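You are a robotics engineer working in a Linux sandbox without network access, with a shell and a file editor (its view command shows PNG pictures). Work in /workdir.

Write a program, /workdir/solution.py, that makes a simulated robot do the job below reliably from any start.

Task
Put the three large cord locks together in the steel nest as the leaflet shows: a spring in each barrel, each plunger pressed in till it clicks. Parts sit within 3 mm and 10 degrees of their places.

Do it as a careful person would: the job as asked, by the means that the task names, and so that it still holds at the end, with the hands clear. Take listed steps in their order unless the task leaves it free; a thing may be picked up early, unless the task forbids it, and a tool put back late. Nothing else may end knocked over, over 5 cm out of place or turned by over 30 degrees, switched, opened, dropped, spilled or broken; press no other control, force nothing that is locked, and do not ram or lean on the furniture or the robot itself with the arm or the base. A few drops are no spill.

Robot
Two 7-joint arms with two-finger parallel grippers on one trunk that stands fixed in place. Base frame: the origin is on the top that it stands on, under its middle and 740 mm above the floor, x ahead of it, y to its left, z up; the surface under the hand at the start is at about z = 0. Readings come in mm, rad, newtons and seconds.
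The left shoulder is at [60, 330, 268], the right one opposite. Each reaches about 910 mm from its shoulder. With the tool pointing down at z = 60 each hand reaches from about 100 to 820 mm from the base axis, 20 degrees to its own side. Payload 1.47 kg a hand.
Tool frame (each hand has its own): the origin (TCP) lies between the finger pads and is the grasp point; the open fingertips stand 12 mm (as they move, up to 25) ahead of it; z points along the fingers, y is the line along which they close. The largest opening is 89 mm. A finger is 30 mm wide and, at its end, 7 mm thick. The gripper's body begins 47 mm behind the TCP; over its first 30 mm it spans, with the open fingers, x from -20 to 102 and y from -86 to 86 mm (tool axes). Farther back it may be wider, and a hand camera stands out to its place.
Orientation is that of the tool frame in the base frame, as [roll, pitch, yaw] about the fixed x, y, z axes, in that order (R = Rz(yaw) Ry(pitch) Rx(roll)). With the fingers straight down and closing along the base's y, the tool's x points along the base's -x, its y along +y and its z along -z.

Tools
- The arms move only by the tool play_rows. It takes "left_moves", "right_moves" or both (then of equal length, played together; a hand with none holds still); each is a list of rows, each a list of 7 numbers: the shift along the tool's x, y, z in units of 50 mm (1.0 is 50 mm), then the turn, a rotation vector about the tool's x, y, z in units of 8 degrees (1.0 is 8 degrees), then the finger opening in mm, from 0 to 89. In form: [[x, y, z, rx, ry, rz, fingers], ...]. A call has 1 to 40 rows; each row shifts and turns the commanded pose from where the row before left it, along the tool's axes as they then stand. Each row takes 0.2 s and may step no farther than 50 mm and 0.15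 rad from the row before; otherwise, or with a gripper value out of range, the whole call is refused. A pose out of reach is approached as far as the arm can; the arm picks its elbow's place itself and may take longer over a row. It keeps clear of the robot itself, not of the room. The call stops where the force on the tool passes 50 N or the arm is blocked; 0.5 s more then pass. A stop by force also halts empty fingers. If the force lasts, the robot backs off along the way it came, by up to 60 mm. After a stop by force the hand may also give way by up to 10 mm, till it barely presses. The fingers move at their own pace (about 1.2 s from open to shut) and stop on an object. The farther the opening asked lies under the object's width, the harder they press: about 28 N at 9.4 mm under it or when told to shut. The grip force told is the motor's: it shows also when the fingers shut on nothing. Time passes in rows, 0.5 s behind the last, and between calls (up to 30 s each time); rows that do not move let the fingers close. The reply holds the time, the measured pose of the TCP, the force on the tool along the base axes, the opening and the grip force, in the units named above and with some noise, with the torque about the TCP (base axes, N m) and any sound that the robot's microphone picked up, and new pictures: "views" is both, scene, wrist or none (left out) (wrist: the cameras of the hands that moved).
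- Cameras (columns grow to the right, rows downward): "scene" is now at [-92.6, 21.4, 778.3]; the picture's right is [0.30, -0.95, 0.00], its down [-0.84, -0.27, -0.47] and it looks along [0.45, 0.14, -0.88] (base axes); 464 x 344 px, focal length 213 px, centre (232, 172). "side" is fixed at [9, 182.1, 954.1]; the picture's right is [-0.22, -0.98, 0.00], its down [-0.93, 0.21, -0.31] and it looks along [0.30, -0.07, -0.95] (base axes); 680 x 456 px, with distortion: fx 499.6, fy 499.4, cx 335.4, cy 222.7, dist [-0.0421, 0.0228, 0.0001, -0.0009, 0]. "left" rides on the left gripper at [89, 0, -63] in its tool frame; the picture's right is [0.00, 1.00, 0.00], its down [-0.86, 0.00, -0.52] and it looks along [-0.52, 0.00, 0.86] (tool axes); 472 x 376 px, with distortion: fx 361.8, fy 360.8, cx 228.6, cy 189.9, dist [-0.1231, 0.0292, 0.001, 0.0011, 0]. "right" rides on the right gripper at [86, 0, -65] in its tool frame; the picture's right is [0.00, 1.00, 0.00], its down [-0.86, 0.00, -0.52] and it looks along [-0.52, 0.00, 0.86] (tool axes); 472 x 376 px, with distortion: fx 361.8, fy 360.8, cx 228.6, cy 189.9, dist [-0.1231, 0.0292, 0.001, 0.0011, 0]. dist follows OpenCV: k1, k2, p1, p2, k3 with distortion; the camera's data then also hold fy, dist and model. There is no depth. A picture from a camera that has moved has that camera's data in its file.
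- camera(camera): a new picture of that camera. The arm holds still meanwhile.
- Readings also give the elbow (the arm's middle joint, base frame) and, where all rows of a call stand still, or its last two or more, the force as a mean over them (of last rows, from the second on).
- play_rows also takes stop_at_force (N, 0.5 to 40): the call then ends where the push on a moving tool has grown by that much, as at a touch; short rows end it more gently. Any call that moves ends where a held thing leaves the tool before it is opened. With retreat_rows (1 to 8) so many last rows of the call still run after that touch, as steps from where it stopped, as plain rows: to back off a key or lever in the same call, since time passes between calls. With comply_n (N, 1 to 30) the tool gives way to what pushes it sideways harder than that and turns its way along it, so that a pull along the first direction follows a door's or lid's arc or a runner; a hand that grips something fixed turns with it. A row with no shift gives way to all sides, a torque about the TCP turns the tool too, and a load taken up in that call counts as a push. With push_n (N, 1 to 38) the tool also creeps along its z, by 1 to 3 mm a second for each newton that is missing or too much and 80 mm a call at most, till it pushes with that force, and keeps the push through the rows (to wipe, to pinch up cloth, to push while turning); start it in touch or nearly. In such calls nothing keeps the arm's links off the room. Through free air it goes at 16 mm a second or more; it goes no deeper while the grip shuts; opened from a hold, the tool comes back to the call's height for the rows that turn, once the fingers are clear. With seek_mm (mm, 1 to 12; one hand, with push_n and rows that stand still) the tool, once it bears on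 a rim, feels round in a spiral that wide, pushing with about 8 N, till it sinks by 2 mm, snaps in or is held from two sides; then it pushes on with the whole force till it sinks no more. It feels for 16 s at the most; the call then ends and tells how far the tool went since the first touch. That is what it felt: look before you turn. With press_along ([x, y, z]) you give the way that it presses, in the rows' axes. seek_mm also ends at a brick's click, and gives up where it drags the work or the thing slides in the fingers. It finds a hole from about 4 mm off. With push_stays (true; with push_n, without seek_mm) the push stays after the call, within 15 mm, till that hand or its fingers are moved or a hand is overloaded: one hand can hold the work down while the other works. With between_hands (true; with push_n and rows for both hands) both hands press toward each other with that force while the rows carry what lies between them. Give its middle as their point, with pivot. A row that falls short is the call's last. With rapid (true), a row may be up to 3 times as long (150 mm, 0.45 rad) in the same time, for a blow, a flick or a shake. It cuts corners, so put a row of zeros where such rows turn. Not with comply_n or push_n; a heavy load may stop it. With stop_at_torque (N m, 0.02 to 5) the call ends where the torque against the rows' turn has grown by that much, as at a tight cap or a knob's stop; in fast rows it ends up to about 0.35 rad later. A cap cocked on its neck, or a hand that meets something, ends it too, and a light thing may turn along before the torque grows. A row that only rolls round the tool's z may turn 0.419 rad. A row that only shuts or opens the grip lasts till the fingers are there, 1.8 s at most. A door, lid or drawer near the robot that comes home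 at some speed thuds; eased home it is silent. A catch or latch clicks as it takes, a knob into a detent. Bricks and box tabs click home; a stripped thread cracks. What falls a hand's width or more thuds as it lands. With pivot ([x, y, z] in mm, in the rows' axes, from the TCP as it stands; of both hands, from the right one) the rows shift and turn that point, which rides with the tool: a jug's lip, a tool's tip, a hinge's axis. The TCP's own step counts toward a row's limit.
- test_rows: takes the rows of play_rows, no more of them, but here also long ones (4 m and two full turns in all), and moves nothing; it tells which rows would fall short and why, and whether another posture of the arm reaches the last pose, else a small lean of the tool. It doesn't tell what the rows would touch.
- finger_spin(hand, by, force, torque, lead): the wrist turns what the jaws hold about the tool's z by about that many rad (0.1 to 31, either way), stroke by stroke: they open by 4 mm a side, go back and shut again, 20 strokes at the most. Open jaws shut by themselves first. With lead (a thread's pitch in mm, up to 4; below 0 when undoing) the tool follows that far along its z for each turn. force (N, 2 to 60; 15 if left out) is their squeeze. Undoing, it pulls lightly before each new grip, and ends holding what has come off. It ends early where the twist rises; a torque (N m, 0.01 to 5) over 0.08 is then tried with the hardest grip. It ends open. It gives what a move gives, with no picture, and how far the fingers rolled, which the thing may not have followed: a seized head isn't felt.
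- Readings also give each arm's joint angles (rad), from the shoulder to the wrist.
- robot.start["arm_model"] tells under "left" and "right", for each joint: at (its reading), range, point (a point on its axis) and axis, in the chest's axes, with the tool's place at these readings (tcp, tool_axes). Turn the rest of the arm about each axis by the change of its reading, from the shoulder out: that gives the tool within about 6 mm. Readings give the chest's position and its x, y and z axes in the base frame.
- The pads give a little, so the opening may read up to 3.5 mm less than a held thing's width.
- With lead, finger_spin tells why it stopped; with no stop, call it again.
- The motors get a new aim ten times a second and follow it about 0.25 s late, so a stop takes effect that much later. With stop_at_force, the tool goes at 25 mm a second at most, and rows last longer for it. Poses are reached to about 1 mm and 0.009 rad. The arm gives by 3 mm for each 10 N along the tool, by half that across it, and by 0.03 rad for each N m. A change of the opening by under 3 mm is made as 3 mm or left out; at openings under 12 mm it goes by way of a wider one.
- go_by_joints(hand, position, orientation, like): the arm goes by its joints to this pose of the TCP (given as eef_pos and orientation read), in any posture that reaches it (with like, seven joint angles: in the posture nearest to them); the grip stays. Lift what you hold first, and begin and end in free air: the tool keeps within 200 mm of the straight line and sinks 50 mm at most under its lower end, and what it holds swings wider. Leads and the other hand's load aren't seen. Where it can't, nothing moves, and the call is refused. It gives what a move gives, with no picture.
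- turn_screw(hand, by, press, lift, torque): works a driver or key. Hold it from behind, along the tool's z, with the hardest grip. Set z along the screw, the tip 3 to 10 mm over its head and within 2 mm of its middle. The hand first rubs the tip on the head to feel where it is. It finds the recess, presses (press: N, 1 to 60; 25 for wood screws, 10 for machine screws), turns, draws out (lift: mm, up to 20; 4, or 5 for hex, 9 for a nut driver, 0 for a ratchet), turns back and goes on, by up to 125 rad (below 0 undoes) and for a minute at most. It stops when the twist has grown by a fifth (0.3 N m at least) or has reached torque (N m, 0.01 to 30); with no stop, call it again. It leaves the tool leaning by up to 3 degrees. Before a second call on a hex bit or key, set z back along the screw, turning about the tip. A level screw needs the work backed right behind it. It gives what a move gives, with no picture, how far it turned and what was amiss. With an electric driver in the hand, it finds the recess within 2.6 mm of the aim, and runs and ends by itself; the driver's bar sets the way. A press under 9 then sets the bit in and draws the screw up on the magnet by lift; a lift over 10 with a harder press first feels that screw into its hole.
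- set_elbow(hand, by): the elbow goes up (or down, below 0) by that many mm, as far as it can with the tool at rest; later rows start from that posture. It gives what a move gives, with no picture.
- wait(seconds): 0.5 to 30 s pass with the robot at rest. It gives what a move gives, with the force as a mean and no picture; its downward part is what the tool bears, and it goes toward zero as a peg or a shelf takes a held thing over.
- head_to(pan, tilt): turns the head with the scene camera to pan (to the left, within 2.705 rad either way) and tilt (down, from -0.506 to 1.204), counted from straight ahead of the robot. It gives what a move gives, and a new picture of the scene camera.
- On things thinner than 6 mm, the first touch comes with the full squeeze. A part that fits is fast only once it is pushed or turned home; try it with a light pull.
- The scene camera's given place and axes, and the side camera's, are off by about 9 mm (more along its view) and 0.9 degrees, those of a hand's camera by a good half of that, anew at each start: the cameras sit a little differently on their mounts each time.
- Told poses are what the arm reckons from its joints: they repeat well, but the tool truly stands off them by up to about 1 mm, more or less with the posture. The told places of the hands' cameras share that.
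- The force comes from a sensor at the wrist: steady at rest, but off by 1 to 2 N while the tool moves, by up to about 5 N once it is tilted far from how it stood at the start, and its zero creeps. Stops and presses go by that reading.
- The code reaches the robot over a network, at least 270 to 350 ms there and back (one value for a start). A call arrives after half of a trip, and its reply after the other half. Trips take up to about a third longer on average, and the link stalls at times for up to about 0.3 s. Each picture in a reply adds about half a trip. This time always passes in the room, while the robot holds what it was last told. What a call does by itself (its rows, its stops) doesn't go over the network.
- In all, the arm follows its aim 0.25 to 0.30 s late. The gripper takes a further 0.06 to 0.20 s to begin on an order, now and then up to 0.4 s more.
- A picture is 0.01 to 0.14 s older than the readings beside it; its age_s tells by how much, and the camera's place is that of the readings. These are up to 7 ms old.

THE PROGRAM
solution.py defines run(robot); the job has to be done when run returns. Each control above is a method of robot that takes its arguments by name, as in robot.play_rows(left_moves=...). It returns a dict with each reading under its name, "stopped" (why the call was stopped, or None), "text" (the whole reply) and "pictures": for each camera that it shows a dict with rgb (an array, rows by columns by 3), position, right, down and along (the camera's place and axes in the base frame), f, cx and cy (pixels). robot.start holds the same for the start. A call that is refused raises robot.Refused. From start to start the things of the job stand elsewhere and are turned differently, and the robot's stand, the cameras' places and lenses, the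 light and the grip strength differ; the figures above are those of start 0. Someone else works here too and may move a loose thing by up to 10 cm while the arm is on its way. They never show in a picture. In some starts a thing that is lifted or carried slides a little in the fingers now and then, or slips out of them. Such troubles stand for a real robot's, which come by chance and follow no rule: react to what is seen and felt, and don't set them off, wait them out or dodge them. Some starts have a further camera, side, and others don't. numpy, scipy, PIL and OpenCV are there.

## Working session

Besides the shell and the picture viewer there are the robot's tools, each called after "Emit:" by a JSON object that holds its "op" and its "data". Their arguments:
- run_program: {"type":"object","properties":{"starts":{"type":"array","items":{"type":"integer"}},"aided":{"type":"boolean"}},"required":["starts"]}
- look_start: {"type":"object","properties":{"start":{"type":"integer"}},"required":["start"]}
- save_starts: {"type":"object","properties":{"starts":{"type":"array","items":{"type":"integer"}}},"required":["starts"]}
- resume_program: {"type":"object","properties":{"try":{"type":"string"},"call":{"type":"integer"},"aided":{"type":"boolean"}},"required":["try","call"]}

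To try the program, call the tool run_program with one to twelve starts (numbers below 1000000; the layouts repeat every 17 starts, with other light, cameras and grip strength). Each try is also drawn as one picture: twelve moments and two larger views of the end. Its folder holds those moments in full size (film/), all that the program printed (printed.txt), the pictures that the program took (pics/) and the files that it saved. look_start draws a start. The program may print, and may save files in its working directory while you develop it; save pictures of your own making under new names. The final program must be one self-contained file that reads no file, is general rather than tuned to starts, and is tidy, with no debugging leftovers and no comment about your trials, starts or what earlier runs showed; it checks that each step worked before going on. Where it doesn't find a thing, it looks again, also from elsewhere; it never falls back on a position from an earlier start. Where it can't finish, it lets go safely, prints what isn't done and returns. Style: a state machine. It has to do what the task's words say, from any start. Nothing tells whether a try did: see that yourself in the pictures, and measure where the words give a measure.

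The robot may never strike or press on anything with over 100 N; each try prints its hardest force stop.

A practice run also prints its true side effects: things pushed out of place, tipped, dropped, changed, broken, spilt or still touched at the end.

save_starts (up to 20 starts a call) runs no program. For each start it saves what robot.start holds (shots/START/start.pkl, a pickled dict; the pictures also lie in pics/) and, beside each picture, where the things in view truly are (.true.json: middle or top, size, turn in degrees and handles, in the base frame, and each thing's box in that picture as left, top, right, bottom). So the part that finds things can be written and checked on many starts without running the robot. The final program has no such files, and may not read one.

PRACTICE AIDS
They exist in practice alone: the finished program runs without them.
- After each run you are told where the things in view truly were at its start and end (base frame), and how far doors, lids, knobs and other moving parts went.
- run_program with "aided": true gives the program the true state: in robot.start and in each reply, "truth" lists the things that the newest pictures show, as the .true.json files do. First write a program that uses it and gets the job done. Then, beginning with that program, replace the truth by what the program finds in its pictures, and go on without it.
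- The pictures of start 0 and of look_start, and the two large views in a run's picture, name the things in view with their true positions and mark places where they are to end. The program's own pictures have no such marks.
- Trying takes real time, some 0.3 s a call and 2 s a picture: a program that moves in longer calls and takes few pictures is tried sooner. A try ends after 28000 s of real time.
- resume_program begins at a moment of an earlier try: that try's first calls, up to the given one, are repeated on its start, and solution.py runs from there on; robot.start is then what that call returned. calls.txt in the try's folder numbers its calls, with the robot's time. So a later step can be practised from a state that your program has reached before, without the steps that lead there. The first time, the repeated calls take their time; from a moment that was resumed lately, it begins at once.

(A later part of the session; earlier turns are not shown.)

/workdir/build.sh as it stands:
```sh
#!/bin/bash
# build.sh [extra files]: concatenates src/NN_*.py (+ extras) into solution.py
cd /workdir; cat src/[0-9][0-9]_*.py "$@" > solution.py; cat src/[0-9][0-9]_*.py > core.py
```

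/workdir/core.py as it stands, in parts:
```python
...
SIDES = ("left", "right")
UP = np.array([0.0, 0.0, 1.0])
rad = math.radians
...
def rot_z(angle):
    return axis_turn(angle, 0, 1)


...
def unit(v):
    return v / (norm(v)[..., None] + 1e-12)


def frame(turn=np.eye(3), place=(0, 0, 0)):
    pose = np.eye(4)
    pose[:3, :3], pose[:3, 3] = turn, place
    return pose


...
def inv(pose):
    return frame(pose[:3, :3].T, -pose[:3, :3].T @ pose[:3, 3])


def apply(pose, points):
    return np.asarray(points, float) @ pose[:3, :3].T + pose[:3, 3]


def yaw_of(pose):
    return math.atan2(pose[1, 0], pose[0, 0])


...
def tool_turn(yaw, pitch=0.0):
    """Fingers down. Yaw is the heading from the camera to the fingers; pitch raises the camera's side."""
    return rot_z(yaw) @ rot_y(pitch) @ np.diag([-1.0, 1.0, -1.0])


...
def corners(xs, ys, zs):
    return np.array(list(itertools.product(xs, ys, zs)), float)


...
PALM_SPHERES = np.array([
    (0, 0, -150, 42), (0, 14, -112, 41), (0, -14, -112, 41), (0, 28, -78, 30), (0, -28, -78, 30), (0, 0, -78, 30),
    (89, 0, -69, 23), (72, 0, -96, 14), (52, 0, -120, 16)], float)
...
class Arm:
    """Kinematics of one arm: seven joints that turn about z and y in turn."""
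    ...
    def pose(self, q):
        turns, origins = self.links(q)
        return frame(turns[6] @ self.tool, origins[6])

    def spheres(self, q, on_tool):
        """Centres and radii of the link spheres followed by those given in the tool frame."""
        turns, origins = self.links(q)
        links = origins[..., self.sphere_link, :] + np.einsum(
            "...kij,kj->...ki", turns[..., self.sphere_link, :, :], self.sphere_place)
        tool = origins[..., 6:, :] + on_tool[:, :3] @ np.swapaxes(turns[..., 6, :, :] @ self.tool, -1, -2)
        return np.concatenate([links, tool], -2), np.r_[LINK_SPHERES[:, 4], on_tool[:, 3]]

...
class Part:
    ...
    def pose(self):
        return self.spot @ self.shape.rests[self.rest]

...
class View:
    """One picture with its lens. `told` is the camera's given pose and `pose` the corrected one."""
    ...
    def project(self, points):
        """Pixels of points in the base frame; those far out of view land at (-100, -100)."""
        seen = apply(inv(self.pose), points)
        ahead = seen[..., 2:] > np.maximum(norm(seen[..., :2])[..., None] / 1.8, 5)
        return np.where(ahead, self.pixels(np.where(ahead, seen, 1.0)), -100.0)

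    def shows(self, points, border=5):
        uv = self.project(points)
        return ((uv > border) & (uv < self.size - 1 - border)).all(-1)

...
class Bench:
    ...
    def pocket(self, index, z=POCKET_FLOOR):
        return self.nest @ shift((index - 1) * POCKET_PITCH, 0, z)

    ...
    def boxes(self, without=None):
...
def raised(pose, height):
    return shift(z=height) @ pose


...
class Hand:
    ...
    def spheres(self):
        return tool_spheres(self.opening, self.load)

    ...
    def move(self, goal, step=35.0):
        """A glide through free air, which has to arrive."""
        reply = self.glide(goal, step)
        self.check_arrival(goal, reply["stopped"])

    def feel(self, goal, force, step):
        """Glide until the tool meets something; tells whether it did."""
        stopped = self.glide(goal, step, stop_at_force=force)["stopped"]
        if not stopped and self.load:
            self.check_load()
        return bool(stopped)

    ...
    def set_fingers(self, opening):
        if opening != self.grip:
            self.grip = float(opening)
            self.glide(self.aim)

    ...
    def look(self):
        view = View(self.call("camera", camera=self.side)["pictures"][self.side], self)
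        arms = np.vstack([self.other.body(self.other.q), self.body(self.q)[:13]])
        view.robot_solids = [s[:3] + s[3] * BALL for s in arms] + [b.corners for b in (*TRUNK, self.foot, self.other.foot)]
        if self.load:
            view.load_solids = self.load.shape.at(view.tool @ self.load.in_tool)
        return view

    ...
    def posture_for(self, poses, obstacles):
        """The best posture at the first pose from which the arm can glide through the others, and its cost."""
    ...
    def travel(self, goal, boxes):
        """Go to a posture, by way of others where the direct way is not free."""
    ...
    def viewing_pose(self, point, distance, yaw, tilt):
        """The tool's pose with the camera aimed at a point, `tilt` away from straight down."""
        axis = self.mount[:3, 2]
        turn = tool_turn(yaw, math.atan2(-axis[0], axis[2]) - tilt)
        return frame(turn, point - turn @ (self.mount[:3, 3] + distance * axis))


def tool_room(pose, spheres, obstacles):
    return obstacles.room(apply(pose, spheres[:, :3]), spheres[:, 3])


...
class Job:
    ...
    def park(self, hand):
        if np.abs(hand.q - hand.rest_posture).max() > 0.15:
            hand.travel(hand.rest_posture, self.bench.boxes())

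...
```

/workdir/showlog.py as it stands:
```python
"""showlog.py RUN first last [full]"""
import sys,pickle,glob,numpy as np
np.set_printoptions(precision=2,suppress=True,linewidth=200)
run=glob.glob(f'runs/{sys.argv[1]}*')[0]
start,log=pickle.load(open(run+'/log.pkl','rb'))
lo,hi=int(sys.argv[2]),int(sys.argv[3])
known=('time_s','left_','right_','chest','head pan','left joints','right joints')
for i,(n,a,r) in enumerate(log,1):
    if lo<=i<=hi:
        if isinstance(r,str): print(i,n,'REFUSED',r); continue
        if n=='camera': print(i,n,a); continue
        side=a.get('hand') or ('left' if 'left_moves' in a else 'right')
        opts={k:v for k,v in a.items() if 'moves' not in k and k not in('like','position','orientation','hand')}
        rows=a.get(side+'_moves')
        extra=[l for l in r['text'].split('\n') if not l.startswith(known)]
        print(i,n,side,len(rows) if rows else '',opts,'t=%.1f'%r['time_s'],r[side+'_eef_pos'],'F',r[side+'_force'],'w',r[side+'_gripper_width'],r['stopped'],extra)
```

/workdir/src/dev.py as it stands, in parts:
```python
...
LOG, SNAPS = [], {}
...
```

```bash
cd /workdir && python showlog.py 010_start0 43 49; python showlog.py 010_start2 199 205; cat src/20_arm.py | head -70
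```

```text
43 play_rows right 1 {} t=85.9 [450.1, 184.6, 49.7] F [-0.3, 0.1, 0.4] w 14.8 None []
44 play_rows right 4 {} t=87.7 [450.2, 184.2, 102.3] F [-0.5, -0.2, -0.1] w 14.8 None []
45 go_by_joints right  {} t=89.6 [420.9, 173.2, 110.7] F [-0.5, 0.4, 0.8] w 0.0 stopped (right hand): the held thing left the tool; the commanded pose is now the measured one ['stopped (right hand): the held thing left the tool; the commanded pose is now the measured one']
46 play_rows right 2 {} t=90.9 [421.8, 172.2, 125.7] F [-0.1, 0.3, 0.2] w 0.0 None []
47 go_by_joints right  {} t=92.7 [455.5, 153.7, 229.8] F [-0.1, 0.3, 0.4] w 0.0 None []
48 play_rows right 1 {} t=95.3 [455.9, 153.6, 231.0] F [-0.4, 0.1, -0.3] w 88.8 None []
49 camera {'camera': 'right'}
199 play_rows right 4 {} t=361.4 [279.2, -124.4, 77.4] F [-0.5, -0.1, 0.3] w 18.0 None []
200 go_by_joints right  {} t=362.7 [318.1, -221.9, 77.4] F [-0.4, 0.1, 0.6] w 18.0 None []
201 camera {'camera': 'right'}
202 play_rows right 3 {} t=365.1 [317.6, -221.6, 37.7] F [-0.5, 0.1, 0.4] w 18.0 None []
203 play_rows right 16 {'stop_at_force': 2.5} t=366.8 [319.1, -221.0, 37.8] F [0.0, -0.4, 3.9] w 0.0 stopped in row 4 (right hand): the force on the tool changed by as much as was asked; the commanded pose now lies on the row's line, as far along as the tool got ["stopped in row 4 (right hand): the force on the tool changed by as much as was asked; the commanded pose now lies on the row's line, as far along as the tool got"]
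204 play_rows right 6 {} t=368.1 [317.1, -221.3, 59.3] F [-0.6, 0.0, 0.5] w 0.0 stopped in row 3 (right hand): the held thing left the tool; the commanded pose is now the measured one ['stopped in row 3 (right hand): the held thing left the tool; the commanded pose is now the measured one']
205 play_rows right 4 {} t=369.7 [316.5, -221.7, 97.5] F [-0.2, 0.1, 0.4] w 0.0 None []
# ---------------------------------------------------------------- the arms

# Spheres round the right arm's links: link, centre from the link's origin with all joints at zero, radius.
LINK_SPHERES = np.array([
    (0, 0, 15, 0, 56), (1, 0, 80, 0, 56), (1, 0, 80, 70, 52), (1, 0, 50, 130, 52), (1, 0, 0, 170, 50),
    (2, 0, 0, 230, 48), (2, 25, 0, 265, 48), (2, 52, -15, 293, 52), (3, 0, -80, 0, 56), (3, -35, -80, 45, 52),
    (3, -70, -75, 90, 52), (3, -77, -30, 110, 48), (3, -77, 0, 150, 45), (4, 0, 0, -150, 44), (4, 0, -20, -105, 42),
    (4, 0, -58, -60, 38), (4, 0, -62, 0, 44), (5, 0, 0, 0, 48), (5, -40, 0, 0, 44), (5, -76, 0, 0, 52),
    (5, -76, 0, 60, 44)], float)
# Spheres round the gripper's body and its camera, in the tool frame.
PALM_SPHERES = np.array([
    (0, 0, -150, 42), (0, 14, -112, 41), (0, -14, -112, 41), (0, 28, -78, 30), (0, -28, -78, 30), (0, 0, -78, 30),
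    (89, 0, -69, 23), (72, 0, -96, 14), (52, 0, -120, 16)], float)
FULL_OPENING = 89.0


def tip_reach(opening):
    """How far the fingertips stand ahead of the TCP; they swing on 55 mm links."""
    return math.sqrt(55 ** 2 - (opening / 2 - 9) ** 2) - 30.0


@lru_cache(maxsize=None)
def finger_spheres(opening):
    tip, half = tip_reach(opening), opening / 2
    one = [(x, half + 3.5, tip - 3.5 - z, 3.5) for x in (-12.5, -6.25, 0, 6.25, 12.5) for z in (0, 8, 17, 26, 35)]
    one += [(0, half + 6.5, tip - z, 7.8) for z in (14.5, 26, 38)]
    one += [(0, half + 12, tip - 52, 18), (0, half + 27, tip - 68, 19), (0, half / 2 + 36, -68, 21)]
    return np.vstack([one, np.array(one) * [1, -1, 1, 1]])


def finger_solids(opening):
    """The pad, plate and rib of each finger as convex solids in the tool frame."""
    tip, solids = tip_reach(opening), []
    for width, radius, inner, outer, back in ((29.2, 2.7, 0, 2.05, 1.2), (31.9, 3.85, 2.05, 6.9, 0),
                                              (15.6, 7.8, 6.9, 13.9, 6.8)):
        x, z, _ = oblong(width, 100, 0, radius).T
        z = np.maximum(z + tip - back - 50, tip - 42)
        for side in (1, -1):
            solids.append(np.vstack([np.c_[x, np.full(28, side * (opening / 2 + y)), z] for y in (inner, outer)]))
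    return solids


class Arm:
    """Kinematics of one arm: seven joints that turn about z and y in turn."""

    def __init__(self, start, side):
        model = start["arm_model"][side]
        chest, origin = np.array(start["chest axes"]).T, np.array(start["chest position"])
        points = np.vstack([model["point"], model["tcp"]]) @ chest.T + origin
        axes = unit(np.array(model["axis"]) @ chest.T)
        tool = chest @ np.array(model["tool_axes"]).T
        for i in reversed(range(7)):
            back = from_rotvec(-axes[i] * model["at"][i])
            points[i + 1:] = (points[i + 1:] - points[i]) @ back.T + points[i]
            axes[i + 1:] = axes[i + 1:] @ back.T
            tool = back @ tool
        self.sign = np.sign(axes.sum(1))
        self.limits = np.array(model["range"])
        self.shoulder, self.tool = points[0], np.round(tool)
        self.upper, self.fore, self.hand = ((points[j] - points[i]) * [1, 0, 1] for i, j in ((0, 3), (3, 4), (4, 7)))
        self.sphere_link = LINK_SPHERES[:, 0].astype(int)
        self.sphere_place = LINK_SPHERES[:, 1:4] * [1, self.sign[0], 1]

    def links(self, q):
        """Turn and origin of each link; the last origin is the TCP."""
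        turns, turn = [], np.eye(3)
        for i in range(7):
            turn = turn @ (rot_y if i % 2 else rot_z)(q[..., i] * self.sign[i])
            turns.append(turn)
        shoulder = np.broadcast_to(self.shoulder, q.shape[:-1] + (3,))
```

```bash
cd /workdir && cat replay.py | head -80; python showlog.py 010_start0 185 330 | grep "stop_at_force" | cut -c1-150
```

```text
"""replay.py RUN [first last [scale cols]]: reruns solution.py on a recorded try, draws each picture with the bench overlay."""
import sys,pickle,glob,os,numpy as np,importlib.util
from viz import *
run=glob.glob(f'runs/{sys.argv[1]}*')[0]
src=os.environ.get('SRC','solution.py')
spec=importlib.util.spec_from_file_location('sol',src); S=importlib.util.module_from_spec(spec); sys.modules['sol']=S; spec.loader.exec_module(S)
start,log=pickle.load(open(run+'/log.pkl','rb'))
lo,hi=(int(sys.argv[2]),int(sys.argv[3])) if len(sys.argv)>3 else (0,9999)
K=float(sys.argv[4]) if len(sys.argv)>4 else 1; COLS=int(sys.argv[5]) if len(sys.argv)>5 else 4
class End(BaseException): pass
class Fake:
    replay=True
    class Refused(Exception): pass
    def __init__(s): s.start=start; s.i=0
    def __getattr__(s,name):
        def call(**a):
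            flush()
            if s.i>=len(log) or s.i>hi: raise End
            n,b,r=log[s.i]
            if n!=name: print('DIVERGED at',s.i+1,n,name); raise End
            s.i+=1
            if isinstance(r,str): raise s.Refused(r)
            return r
        return call
F=Fake(); ims=[]; pend=[]; J=[]
look=S.Hand.look
def look2(self):
    v=look(self); pend.append((F.i,v)); return v
S.Hand.look=look2
init=S.Job.__init__
def init2(self,r): init(self,r); J.append(self)
S.Job.__init__=init2
def flush(force=False):
    if J and J[0].bench is not None and (force or J[0].bench.loose or any(J[0].bench.stacks)):
        for i,v in pend:
            if lo<=i<=hi:
                if v.hand.load and v.load_solids: v.load_solids=v.hand.load.shape.at(v.tool@v.hand.load.in_tool)
                ims.append(draw_bench(v,J[0].bench,vars(S),K,f'{i} {v.hand.side}'))
        pend.clear()
try: S.run(F)
except End: pass
flush(True)
if ims: sheet(ims,COLS); print(len(ims),'pictures')
189 play_rows right 17 {'stop_at_force': 4} t=347.6 [427.7, 238.5, 38.9] F [-0.1, -0.3, 0.3] w 26.7 stopped in row 17 (right hand): the force on the t
198 play_rows right 17 {'stop_at_force': 4} t=366.0 [427.8, 238.0, 39.1] F [-0.1, 0.2, 0.0] w 26.7 stopped in row 17 (right hand): the force on the to
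207 play_rows right 17 {'stop_at_force': 4} t=385.0 [428.1, 238.2, 38.9] F [-0.2, 0.1, 0.6] w 26.5 stopped in row 17 (right hand): the force on the to
216 play_rows right 17 {'stop_at_force': 4} t=405.3 [427.9, 237.9, 38.8] F [-0.3, 0.2, 0.2] w 26.7 stopped in row 16 (right hand): the force on the to
225 play_rows right 17 {'stop_at_force': 4} t=424.0 [427.6, 238.3, 38.5] F [-0.2, -0.3, -0.3] w 26.5 stopped in row 17 (right hand): the force on the 
237 play_rows right 17 {'stop_at_force': 4} t=450.6 [427.4, 237.2, 38.5] F [-0.3, 0.5, 1.0] w 26.5 stopped in row 17 (right hand): the force on the to
248 play_rows left 17 {'stop_at_force': 4} t=473.6 [428.1, 237.9, 39.2] F [0.5, 0.2, 0.0] w 27.2 stopped in row 16 (left hand): the force on the tool 
259 play_rows right 17 {'stop_at_force': 4} t=498.9 [427.4, 237.4, 38.2] F [-0.2, 0.6, 1.5] w 26.7 stopped in row 16 (right hand): the force on the to
270 play_rows right 17 {'stop_at_force': 4} t=521.5 [427.8, 237.1, 38.4] F [-0.3, 0.1, 1.0] w 26.7 stopped in row 17 (right hand): the force on the to
280 play_rows right 17 {'stop_at_force': 4} t=542.1 [242.2, -149.5, 29.5] F [-0.2, 0.2, -0.1] w 26.5 stopped in row 17 (right hand): the force on the 
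291 play_rows left 17 {'stop_at_force': 4} t=566.8 [428.2, 237.8, 39.0] F [0.3, 0.2, 0.2] w 27.2 stopped in row 16 (left hand): the force on the tool 
301 play_rows left 17 {'stop_at_force': 4} t=587.9 [428.6, 237.6, 39.7] F [0.4, 0.1, -0.2] w 26.5 stopped in row 16 (left hand): the force on the tool
310 play_rows left 17 {'stop_at_force': 4} t=606.0 [428.6, 237.6, 39.6] F [0.4, 0.5, -0.2] w 26.7 stopped in row 16 (left hand): the force on the tool
319 play_rows left 17 {'stop_at_force': 4} t=623.8 [428.5, 236.8, 35.7] F [0.3, 0.6, 0.2] w 27.2 stopped in row 17 (left hand): the force on the tool 
330 play_rows right 17 {'stop_at_force': 4} t=646.5 [427.3, 237.5, 38.8] F [-0.1, 0.3, 0.8] w 26.5 stopped in row 17 (right hand): the force on the to
```

```bash
cd /workdir && python replay.py 010_start0 156 196 1.4 3 | tail -3
```

```text
== approach call 193 t=354 right plunger (flat) at (442, 248) cost 1.0/0.3 tilt 47 pocket 1
== take call 196 t=360
8 pictures
```

View /workdir/v/m.png

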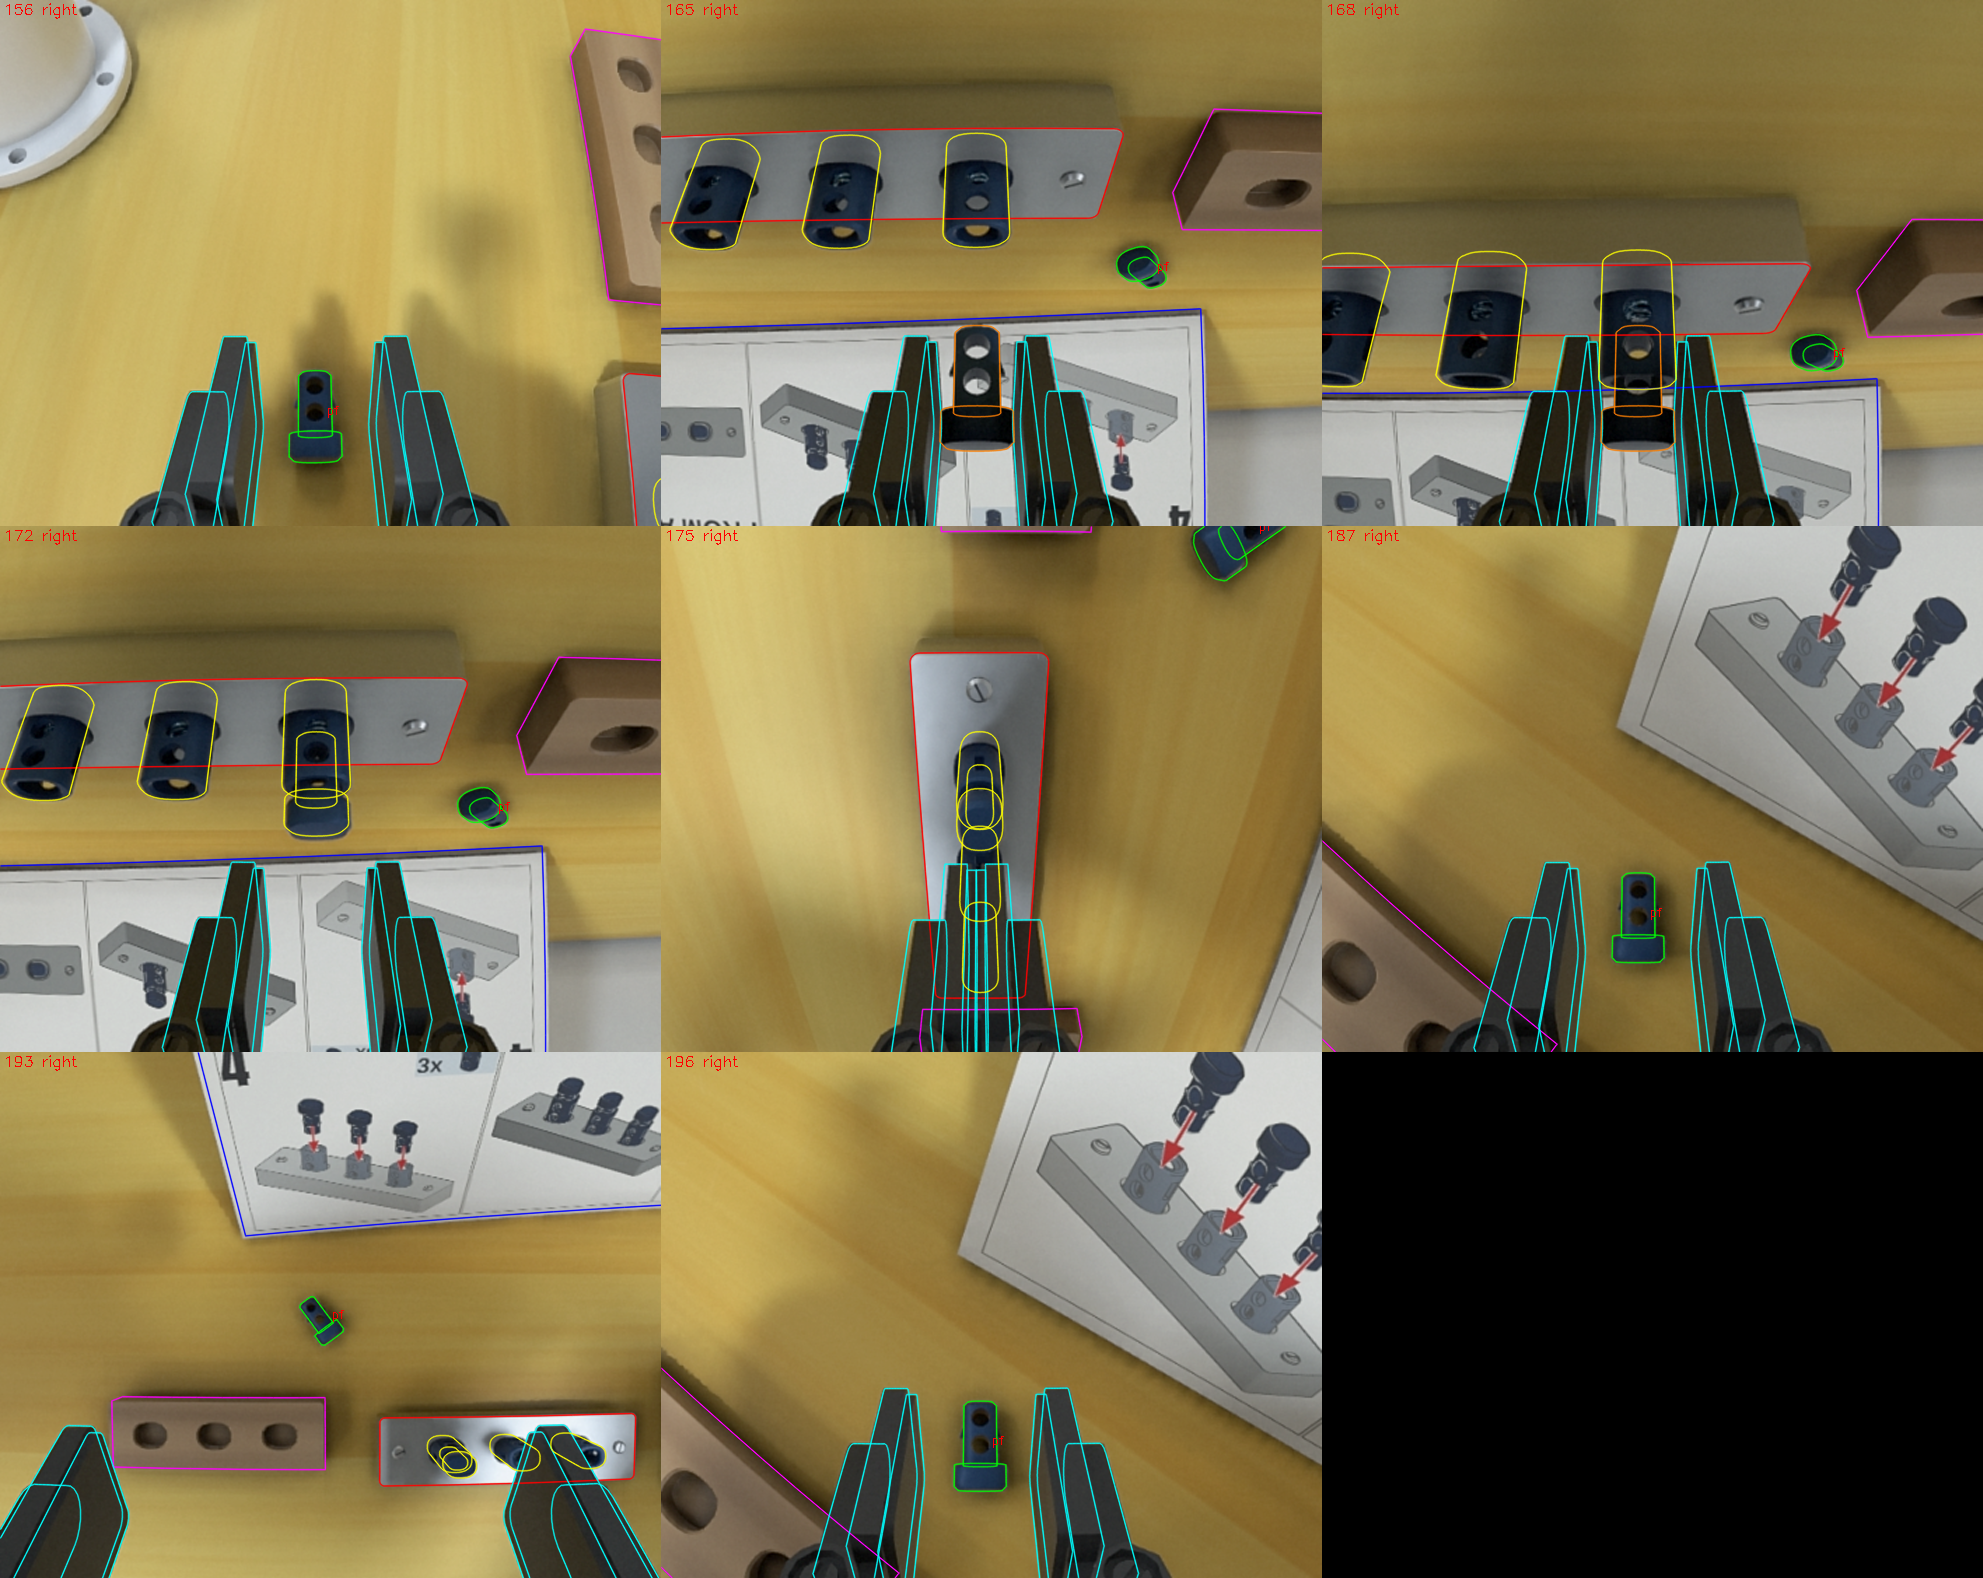

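```bash
cd /workdir && cat > t10.py <<'E'
import pickle,numpy as np
from core import *
np.set_printoptions(precision=1,suppress=True,linewidth=200)
start,log=pickle.load(open('runs/010_start0/log.pkl','rb'))
for i in (189,248,259,280,301,319,159):
    n,a,r=log[i-1]; side='left' if 'left_moves' in a else 'right'
    T=frame(Rotation.from_euler('xyz',r[side+'_orientation']).as_matrix(),r[side+'_eef_pos'])
    print(i,side,T[:3,3],'tilt',np.degrees(np.arccos(-T[2,2])),'F',r[side+'_force'],r[side+'_ft_torque'],'elbow',r[side+'_elbow'])
    print('  plunger top',apply(inv(T),[358,167,54.4]),' barrel',apply(inv(T),[358,125,42]),apply(inv(T),[358,83,42]))
    arm=Arm(start,side); q=np.array(r[side+'_joint angles'])
    c,rr=arm.spheres(q,PALM_SPHERES); print('  q',q,' lowest', np.c_[c,c[:,2]-rr][np.argsort(c[:,2]-rr)[:3]])
    if i==280: print(apply(inv(T),corners((333,403),(-128,-2),[18])))
for t in start['truth'] if 'truth' in start else []: print(t)
E
python t10.py
```

```text
189 right [427.7 238.5  38.9] tilt 46.925247865605044 F [-0.1, -0.3, 0.3] [0.0, 0.0, 0.03] elbow [212.0, -151.1, 451.0]
  plunger top [-56.   15.9 -82.6]  barrel [-82.2  49.6 -92.4] [ -99.3   83.3 -110.7]
  q [ 0.8  0.7  0.2  1.7 -1.9  0.4  2.1]  lowest [[365.4 226.4  91.3  61.3]
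 [382.1 203.9  91.3  61.3]
 [398.7 181.4  91.3  61.3]]
248 left [428.1 237.9  39.2] tilt 46.696408796716725 F [0.5, 0.2, 0.0] [0.0, 0.01, 0.02] elbow [116.9, 252.9, 550.0]
  plunger top [-56.5  15.8 -82. ]  barrel [-82.6  49.6 -91.5] [ -99.7   83.5 -109.6]
  q [ 1.3  0.2 -0.8  2.7 -1.6  0.6  2.7]  lowest [[365.6 227.5  92.4  62.4]
 [382.1 204.9  92.4  62.4]
 [398.7 182.3  92.5  62.5]]
259 right [427.4 237.4  38.2] tilt 46.58181863674233 F [-0.2, 0.6, 1.5] [-0.11, 0.09, -0.04] elbow [141.9, -84.2, 414.0]
  plunger top [-55.3  15.9 -82. ]  barrel [-81.4  49.8 -91.4] [ -98.5   83.7 -109.4]
  q [ 1.2  0.9  0.   1.7  1.3 -0.5 -0.8]  lowest [[364.6 226.8  91.6  61.6]
 [381.1 204.2  91.7  61.7]
 [397.6 181.5  91.7  61.7]]
280 right [ 242.2 -149.5   29.5] tilt 62.91140276899202 F [-0.2, 0.2, -0.1] [-0.02, 0.01, 0.04] elbow [280.1, -310.1, 467.0]
  plunger top [ -62.1  280.5 -178. ]  barrel [ -68.8  239.7 -163.5] [ -64.4  198.9 -154.7]
  q [-0.   0.7  0.6  2.1  0.   1.5 -2.7]  lowest [[ 302.8 -106.    64.9   34.9]
 [ 309.4 -133.3   65.    35. ]
 [ 315.9 -160.5   65.1   35.1]]
[[ -52.7   -0.3  -77.8]
 [ -65.8  122.2 -104.3]
 [ -83.8  -16.7 -138.4]
 [ -96.9  105.8 -164.8]]
301 left [428.6 237.6  39.7] tilt 46.92558913241773 F [0.4, 0.1, -0.2] [0.0, 0.01, 0.01] elbow [112.2, 243.9, 548.0]
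  plunger top [-56.6  15.4 -82.1]  barrel [-82.5  49.3 -91.8] [ -99.4   83.2 -110. ]
  q [ 1.5  0.2 -0.9  2.7 -1.6  0.6  2.7]  lowest [[399.3 182.1  92.6  62.6]
 [382.8 204.7  92.7  62.7]
 [366.2 227.3  92.8  62.8]]
319 left [428.5 236.8  35.7] tilt 44.690781475614585 F [0.3, 0.6, 0.2] [-0.08, 0.03, -0.02] elbow [113.0, 243.1, 548.0]
  plunger top [-56.6  14.7 -82.3]  barrel [-82.9  48.7 -90.9] [-100.5   82.6 -108.4]
  q [ 1.5  0.2 -0.9  2.7 -1.5  0.5  2.6]  lowest [[401.  181.2  91.4  61.4]
 [384.5 203.9  91.4  61.4]
 [368.  226.5  91.4  61.4]]
159 right [233.8 168.1  26.4] tilt 55.119691189325245 F [0.0, 0.1, -0.2] [0.04, 0.03, 0.03] elbow [213.2, -147.0, 446.1]
  plunger top [ 13.7 123.4 -28.4]  barrel [-20.3 118.4 -55.5] [-44.2 113.6 -89.8]
  q [ 0.9  0.8  0.   2.4 -0.8 -0.9  0. ]  lowest [[213.7 101.3  70.9  40.9]
 [241.5 104.5  71.   41. ]
 [269.3 107.8  71.1  41.1]]
{'name': 'large lock barrel', 'centre': [296.0, 327.0, 18.0], 'size': [20.0, 15.0, 36.0], 'yaw': 49.0, 'tilt': 0, 'foot_top_z': [0.0, 36.0]}
{'name': 'large lock spring', 'centre': [434.0, 88.0, 7.0], 'size': [8.0, 8.0, 14.0], 'yaw': 46.0, 'tilt': 0, 'foot_top_z': [0.0, 14.0]}
{'name': 'large lock barrel', 'centre': [451.0, 184.0, 18.0], 'size': [20.0, 15.0, 36.0], 'yaw': -175.0, 'tilt': 0, 'foot_top_z': [0.0, 36.0]}
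{'name': 'large lock spring', 'centre': [247.0, -108.0, 7.0], 'size': [8.0, 8.0, 14.0], 'yaw': 153.0, 'tilt': 0, 'foot_top_z': [0.0, 14.0]}
{'name': 'large lock barrel', 'centre': [299.0, 83.0, 18.0], 'size': [20.0, 15.0, 36.0], 'yaw': 155.0, 'tilt': 0, 'foot_top_z': [0.0, 36.0]}
{'name': 'large lock plunger', 'centre': [232.0, 188.0, 6.0], 'size': [18.0, 13.0, 31.0], 'yaw': 7.0, 'tilt': 84, 'foot_top_z': [-2.0, 14.0]}
{'name': 'large lock plunger', 'centre': [442.0, 247.0, 6.0], 'size': [18.0, 13.0, 31.0], 'yaw': -54.0, 'tilt': 84, 'foot_top_z': [-2.0, 14.0]}
{'name': 'large lock plunger', 'centre': [220.0, -154.0, 6.0], 'size': [18.0, 13.0, 31.0], 'yaw': 104.0, 'tilt': 84, 'foot_top_z': [-2.0, 14.0]}
{'name': 'leaflet', 'centre': [609.0, 96.0, 133.0], 'size': [420.0, 193.0, 265.0], 'yaw': -85.0, 'tilt': 0, 'foot_top_z': [0.0, 265.0]}
{'name': 'barrel rack', 'centre': [368.0, 315.0, 9.0], 'size': [140.0, 44.0, 18.0], 'yaw': -90.0, 'tilt': 0, 'foot_top_z': [0.0, 18.0]}
{'name': 'plunger rack', 'centre': [368.0, -65.0, 9.0], 'size': [140.0, 88.0, 18.0], 'yaw': -90.0, 'tilt': 0, 'foot_top_z': [0.0, 18.0]}
```

```bash
cd /workdir && ls runs/010_start0/film | head -30; ls runs/010_start0/pics | head; cat > t11.py <<'E'
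import pickle,numpy as np,cv2,sys
from core import *
ims=[]
for n in range(0,37):
    st=pickle.load(open(f'shots/{n}/start.pkl','rb'))
    for cam in ('scene','side'):
        if cam not in st['pictures']: continue
        v=View(st['pictures'][cam])
        for side in SIDES:
            T=frame(Rotation.from_euler('xyz',st[side+'_orientation']).as_matrix(),st[side+'_eef_pos'])
            c=apply(T,[0,0,-90.]); d=unit(v.pose[:3,3]-c)@T[:3,:3]
            if v.shows(c[None],40).all() and d[0]<0.3 and abs(d[2])<0.8:
                print(n,cam,side,d.round(2))
                u=v.project(c[None])[0].astype(int); K=5
                big=cv2.resize(v.rgb.astype(np.uint8),None,fx=K,fy=K,interpolation=cv2.INTER_CUBIC)
                for p in ([-53,0,-79],[0,0,0],[0,0,-79],[-53,0,-130],[-20,0,-47]):
                    q=(v.project(apply(T,[p]))[0]+.5)*K; cv2.circle(big,tuple(q.astype(int)),3,(255,0,0),-1)
                big=np.pad(big,((250,250),(250,250),(0,0)))
                ims.append(big[u[1]*K+50:u[1]*K+450,u[0]*K+50:u[0]*K+450])
ims=ims[:8]
while len(ims)%4: ims.append(ims[0]*0)
cv2.imwrite('v/m.png',np.vstack([np.hstack(ims[i:i+4]) for i in range(0,len(ims),4)])[...,::-1])
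E
python t11.py
```

```text
00_0s.png
01_24s.png
02_68s.png
03_90s.png
04_112s.png
05_146s.png
06_211s.png
07_264s.png
08_329s.png
09_410s.png
10_567s.png
11_651s.png
000_left.json
000_left.png
000_right.json
000_right.png
000_scene.json
000_scene.png
000_side.json
000_side.png
008_left.json
008_left.pngTraceback (most recent call last):
  File "/workdir/t11.py", line 22, in <module>
    cv2.imwrite('v/m.png',np.vstack([np.hstack(ims[i:i+4]) for i in range(0,len(ims),4)])[...,::-1])
                          ~~~~~~~~~^^^^^^^^^^^^^^^^^^^^^^^^^^^^^^^^^^^^^^^^^^^^^^^^^^^^^^
    return _nx.concatenate(arrs, 0, dtype=dtype, casting=casting)
           ~~~~~~~~~~~~~~~^^^^^^^^^^^^^^^^^^^^^^^^^^^^^^^^^^^^^^^
ValueError: need at least one array to concatenate
```

```bash
cd /workdir && cat > src/h1.py <<'E'

RESUME = ("010_start0", 184)


def HOOK(job):
    bench, hand = job.bench, job.hands[1]
    top = bench.pocket(0, 54.4)[:3, 3]
    obstacles = hand.obstacles(bench.boxes())
    hand.set_fingers(24)
    for roll, stations in ((0, (45, 60, 75, 90, 105, 120, 140)), (rad(45), (60, 90, 120)), (rad(-45), (60, 90, 120))):
        for yaw in np.radians((45, 30, 60, 15)):
            turn = tool_turn(yaw, rad(88)) @ rot_z(roll)
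            poses = [frame(turn, top + s * turn[:, 2] * [1, 1, 0] + UP * 85) for s in stations]
            q, cost = hand.posture_for([poses[0], raised(poses[0], -50), poses[-1], raised(poses[-1], -40)], obstacles)
            if q is not None:
                break
        print("roll", roll, "yaw", yaw, q, turn)
        if q is None:
            continue
        hand.travel(q, bench.boxes())
        for s, pose in zip(stations, poses):
            hand.move(pose)
            hit = hand.feel(raised(pose, -62), 3, 3)
            print(s, hit, apply(inv(hand.pose), top))
            hand.move(pose)
        if roll == 0:
            other = hand.other
            hand.move(raised(poses[3], 60))
            c = apply(hand.pose, (0, 0, -80))
            for yaw in np.radians(np.arange(0, 360, 15)):
                pose = other.viewing_pose(c, 260, yaw, rad(60))
                if abs(np.cos(yaw - yaw_of(frame(turn[:, [2, 0, 1]])))) > 0.3 or tool_room(pose, other.spheres, other.obstacles(bench.boxes())) < 10:
                    continue
                q, cost = other.posture_for([pose], other.obstacles(bench.boxes()))
                if q is not None:
                    other.travel(q, bench.boxes())
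                    other.look()
                    print("looked", len(LOG), hand.pose)
                    job.park(other)
                    break
        hand.move(raised(hand.aim, 60))
E
./build.sh src/dev.py src/h1.py
```

```text
(no output)
```

Emit:
{"op": "resume_program", "data": {"try": "010_start0", "call": 184}}

```text
start 0: the program ran to its end; ended at 337 s after 1 calls; force stops 0; side effects: none; picture: runs/011_start0/film.png
truly, at the start (base frame, mm): large lock barrel middle [296.0, 327.0, 18.0], turned 49.0 degrees; large lock spring middle [434.0, 88.0, 7.0], turned 46.0 degrees; large lock barrel middle [451.0, 184.0, 18.0], turned -175.0 degrees; large lock spring middle [247.0, -108.0, 7.0], turned 153.0 degrees; large lock barrel middle [299.0, 83.0, 18.0], turned 155.0 degrees; large lock plunger middle [232.0, 188.0, 6.0], turned 7.0 degrees; large lock plunger middle [442.0, 247.0, 6.0], turned -54.0 degrees; large lock plunger middle [220.0, -154.0, 6.0], turned 104.0 degrees; leaflet middle [609.0, 96.0, 133.0], turned -85.0 degrees; barrel rack middle [368.0, 315.0, 9.0], turned -90.0 degrees; plunger rack middle [368.0, -65.0, 9.0], turned -90.0 degrees
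truly, at the end (base frame, mm): large lock barrel middle [358.0, 125.0, 24.0], turned -90.0 degrees; large lock barrel middle [358.0, 83.0, 24.0], turned 91.0 degrees; large lock spring middle [358.0, 83.0, 17.0], turned 75.0 degrees; large lock barrel middle [358.0, 167.0, 24.0], turned -89.0 degrees; large lock plunger middle [358.0, 167.0, 40.0], turned 92.0 degrees; large lock plunger middle [442.0, 247.0, 6.0], turned -54.0 degrees; large lock plunger middle [220.0, -154.0, 6.0], turned 104.0 degrees; barrel rack middle [368.0, 315.0, 9.0], turned -90.0 degrees; plunger rack middle [368.0, -65.0, 9.0], turned -90.0 degrees; leaflet middle [609.0, 96.0, 133.0], turned -85.0 degrees
roll 0 yaw 0.2617993877991494 None [[-0.03 -0.26 -0.97]
 [-0.01  0.97 -0.26]
 [ 1.    0.   -0.03]]
roll 0.7853981633974483 yaw 0.2617993877991494 None [[-0.21 -0.16 -0.97]
 [ 0.68  0.69 -0.26]
 [ 0.71 -0.71 -0.03]]
roll -0.7853981633974483 yaw 0.2617993877991494 None [[ 0.16 -0.21 -0.97]
 [-0.69  0.68 -0.26]
 [ 0.71  0.71 -0.03]]
```

```bash
cd /workdir && sed -i 's/np.radians((45, 30, 60, 15))/np.radians((225, 210, 240, 195, 255, 270))/' src/h1.py && ./build.sh src/dev.py src/h1.py
```

```text
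(no output)
```

Emit:
{"op": "resume_program", "data": {"try": "010_start0", "call": 184}}

```text
start 0: the program ran to its end; ended at 463 s after 53 calls; force stops 0; side effects: none; picture: runs/012_start0/film.png
truly, at the start (base frame, mm): large lock barrel middle [296.0, 327.0, 18.0], turned 49.0 degrees; large lock spring middle [434.0, 88.0, 7.0], turned 46.0 degrees; large lock barrel middle [451.0, 184.0, 18.0], turned -175.0 degrees; large lock spring middle [247.0, -108.0, 7.0], turned 153.0 degrees; large lock barrel middle [299.0, 83.0, 18.0], turned 155.0 degrees; large lock plunger middle [232.0, 188.0, 6.0], turned 7.0 degrees; large lock plunger middle [442.0, 247.0, 6.0], turned -54.0 degrees; large lock plunger middle [220.0, -154.0, 6.0], turned 104.0 degrees; leaflet middle [609.0, 96.0, 133.0], turned -85.0 degrees; barrel rack middle [368.0, 315.0, 9.0], turned -90.0 degrees; plunger rack middle [368.0, -65.0, 9.0], turned -90.0 degrees
truly, at the end (base frame, mm): large lock barrel middle [358.0, 125.0, 24.0], turned -90.0 degrees; large lock barrel middle [358.0, 83.0, 24.0], turned 91.0 degrees; large lock barrel middle [358.0, 167.0, 24.0], turned -89.0 degrees; large lock plunger middle [358.0, 167.0, 40.0], turned 93.0 degrees; large lock plunger middle [442.0, 247.0, 6.0], turned -54.0 degrees; large lock plunger middle [220.0, -154.0, 6.0], turned 104.0 degrees; barrel rack middle [368.0, 315.0, 9.0], turned -90.0 degrees; leaflet middle [609.0, 96.0, 133.0], turned -85.0 degrees; plunger rack middle [368.0, -65.0, 9.0], turned -90.0 degrees
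roll 0 yaw 3.6651914291880923 [ 0.71  0.57  0.53  2.23 -2.5   1.38  2.68] [[ 0.03  0.5   0.87]
 [ 0.02 -0.87  0.5 ]
 [ 1.    0.   -0.03]]
45 False [-23.54  -0.06 -44.21]
60 False [-23.09   0.01 -59.11]
75 True [-25.39   0.17 -74.03]
90 True [-56.04   0.55 -87.87]
105 True [ -56.03    0.1  -103.09]
120 True [ -55.94    0.36 -118.67]
140 True [ -36.7    -0.01 -137.62]
looked 211 [[  0.03   0.5    0.87 435.1 ]
 [  0.02  -0.87   0.5  211.9 ]
 [  1.     0.    -0.04 199.1 ]
 [  0.     0.     0.     1.  ]]
roll 0.7853981633974483 yaw 3.9269908169872414 [ 1.57  0.55 -0.46  2.2  -2.71  1.04 -2.32] [[ 0.52  0.48  0.71]
 [-0.48 -0.52  0.71]
 [ 0.71 -0.71 -0.03]]
60 True [-26.5   26.36 -58.82]
90 True [-29.36  29.96 -89.07]
120 True [ -29.53   30.27 -118.7 ]
roll -0.7853981633974483 yaw 3.9269908169872414 [ 1.5   0.54 -0.39  2.2  -2.72  1.06  2.36] [[-0.48  0.52  0.71]
 [ 0.52 -0.48  0.71]
 [ 0.71  0.71 -0.03]]
60 True [-25.27 -25.93 -58.34]
90 True [-29.19 -29.14 -89.17]
120 True [ -28.83  -28.58 -118.47]
```

```bash
cd /workdir && ls runs/012_start0/pics; python - <<'E'
import cv2,glob
f=sorted(glob.glob('/workdir/runs/012_start0/pics/*left.png'))[-1]
cv2.imwrite('/workdir/v/m.png',cv2.resize(cv2.imread(f),None,fx=2,fy=2,interpolation=cv2.INTER_CUBIC))
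E
```

```text
252_left.json
252_left.png
```

View /workdir/v/m.png

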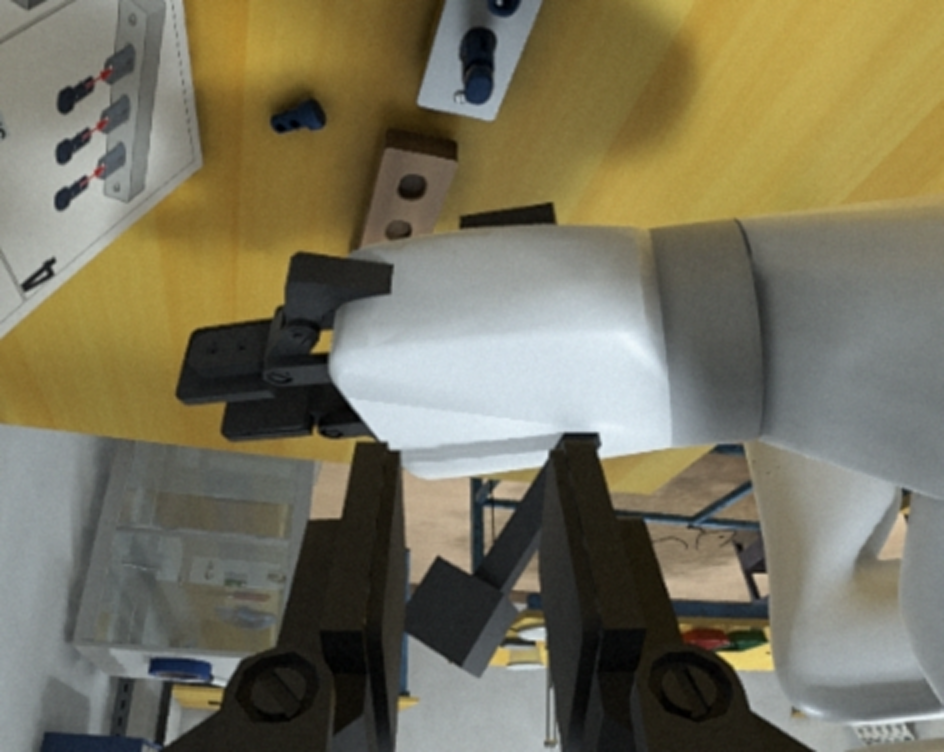

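```bash
cd /workdir && cat > src/h1.py <<'E'

RESUME = ("010_start0", 184)


def HOOK(job):
    bench, hand = job.bench, job.hands[1]
    top = bench.pocket(0, 54.4)[:3, 3]
    obstacles = hand.obstacles(bench.boxes())
    hand.set_fingers(24)
    turn = tool_turn(rad(195), rad(88))
    spots = [(100, y) for y in (-34, -28, -22, 22, 28, 34, 45)] + [(s, 0) for s in (70, 74, 126, 131)]
    poses = [frame(turn, top + s * turn[:, 2] * [1, 1, 0] + y * turn[:, 1] + UP * 70) for s, y in spots]
    q, cost = hand.posture_for([poses[0], raised(poses[0], -30)], obstacles)
    print(q)
    hand.travel(q, bench.boxes())
    for s, pose in zip(spots, poses):
        hand.move(pose)
        hit = hand.feel(raised(pose, -35), 3, 3)
        print(s, hit, apply(inv(hand.pose), top))
        hand.move(pose)
E
./build.sh src/dev.py src/h1.py
```

```text
(no output)
```

Emit:
{"op": "resume_program", "data": {"try": "010_start0", "call": 184}}

```text
start 0: the program ran to its end; ended at 405 s after 36 calls; force stops 0; side effects: none; picture: runs/013_start0/film.png
truly, at the start (base frame, mm): large lock barrel middle [296.0, 327.0, 18.0], turned 49.0 degrees; large lock spring middle [434.0, 88.0, 7.0], turned 46.0 degrees; large lock barrel middle [451.0, 184.0, 18.0], turned -175.0 degrees; large lock spring middle [247.0, -108.0, 7.0], turned 153.0 degrees; large lock barrel middle [299.0, 83.0, 18.0], turned 155.0 degrees; large lock plunger middle [232.0, 188.0, 6.0], turned 7.0 degrees; large lock plunger middle [442.0, 247.0, 6.0], turned -54.0 degrees; large lock plunger middle [220.0, -154.0, 6.0], turned 104.0 degrees; leaflet middle [609.0, 96.0, 133.0], turned -85.0 degrees; barrel rack middle [368.0, 315.0, 9.0], turned -90.0 degrees; plunger rack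 middle [368.0, -65.0, 9.0], turned -90.0 degrees
truly, at the end (base frame, mm): large lock barrel middle [358.0, 125.0, 24.0], turned -90.0 degrees; large lock barrel middle [358.0, 83.0, 24.0], turned 91.0 degrees; large lock barrel middle [358.0, 167.0, 24.0], turned -90.0 degrees; large lock plunger middle [442.0, 247.0, 6.0], turned -54.0 degrees; large lock plunger middle [220.0, -154.0, 6.0], turned 104.0 degrees; leaflet middle [609.0, 96.0, 133.0], turned -85.0 degrees; barrel rack middle [368.0, 315.0, 9.0], turned -90.0 degrees; plunger rack middle [368.0, -65.0, 9.0], turned -90.0 degrees
[ 1.04  0.76  0.23  1.85 -2.16  1.34  2.6 ]
(100, -34) False [-38.56  33.26 -99.1 ]
(100, -28) False [-39.84  27.56 -99.06]
(100, -22) True [-55.61  21.27 -98.28]
(100, 22) True [-55.38 -22.21 -98.69]
(100, 28) True [-42.16 -27.97 -99.14]
(100, 34) True [-42.04 -33.8  -99.18]
(100, 45) True [-42.3  -44.97 -98.43]
(70, 0) False [-37.6    0.32 -68.68]
(74, 0) False [-37.84  -0.12 -72.7 ]
(126, 0) True [ -42.8     0.64 -124.45]
(131, 0) False [ -40.03    0.03 -129.98]
```

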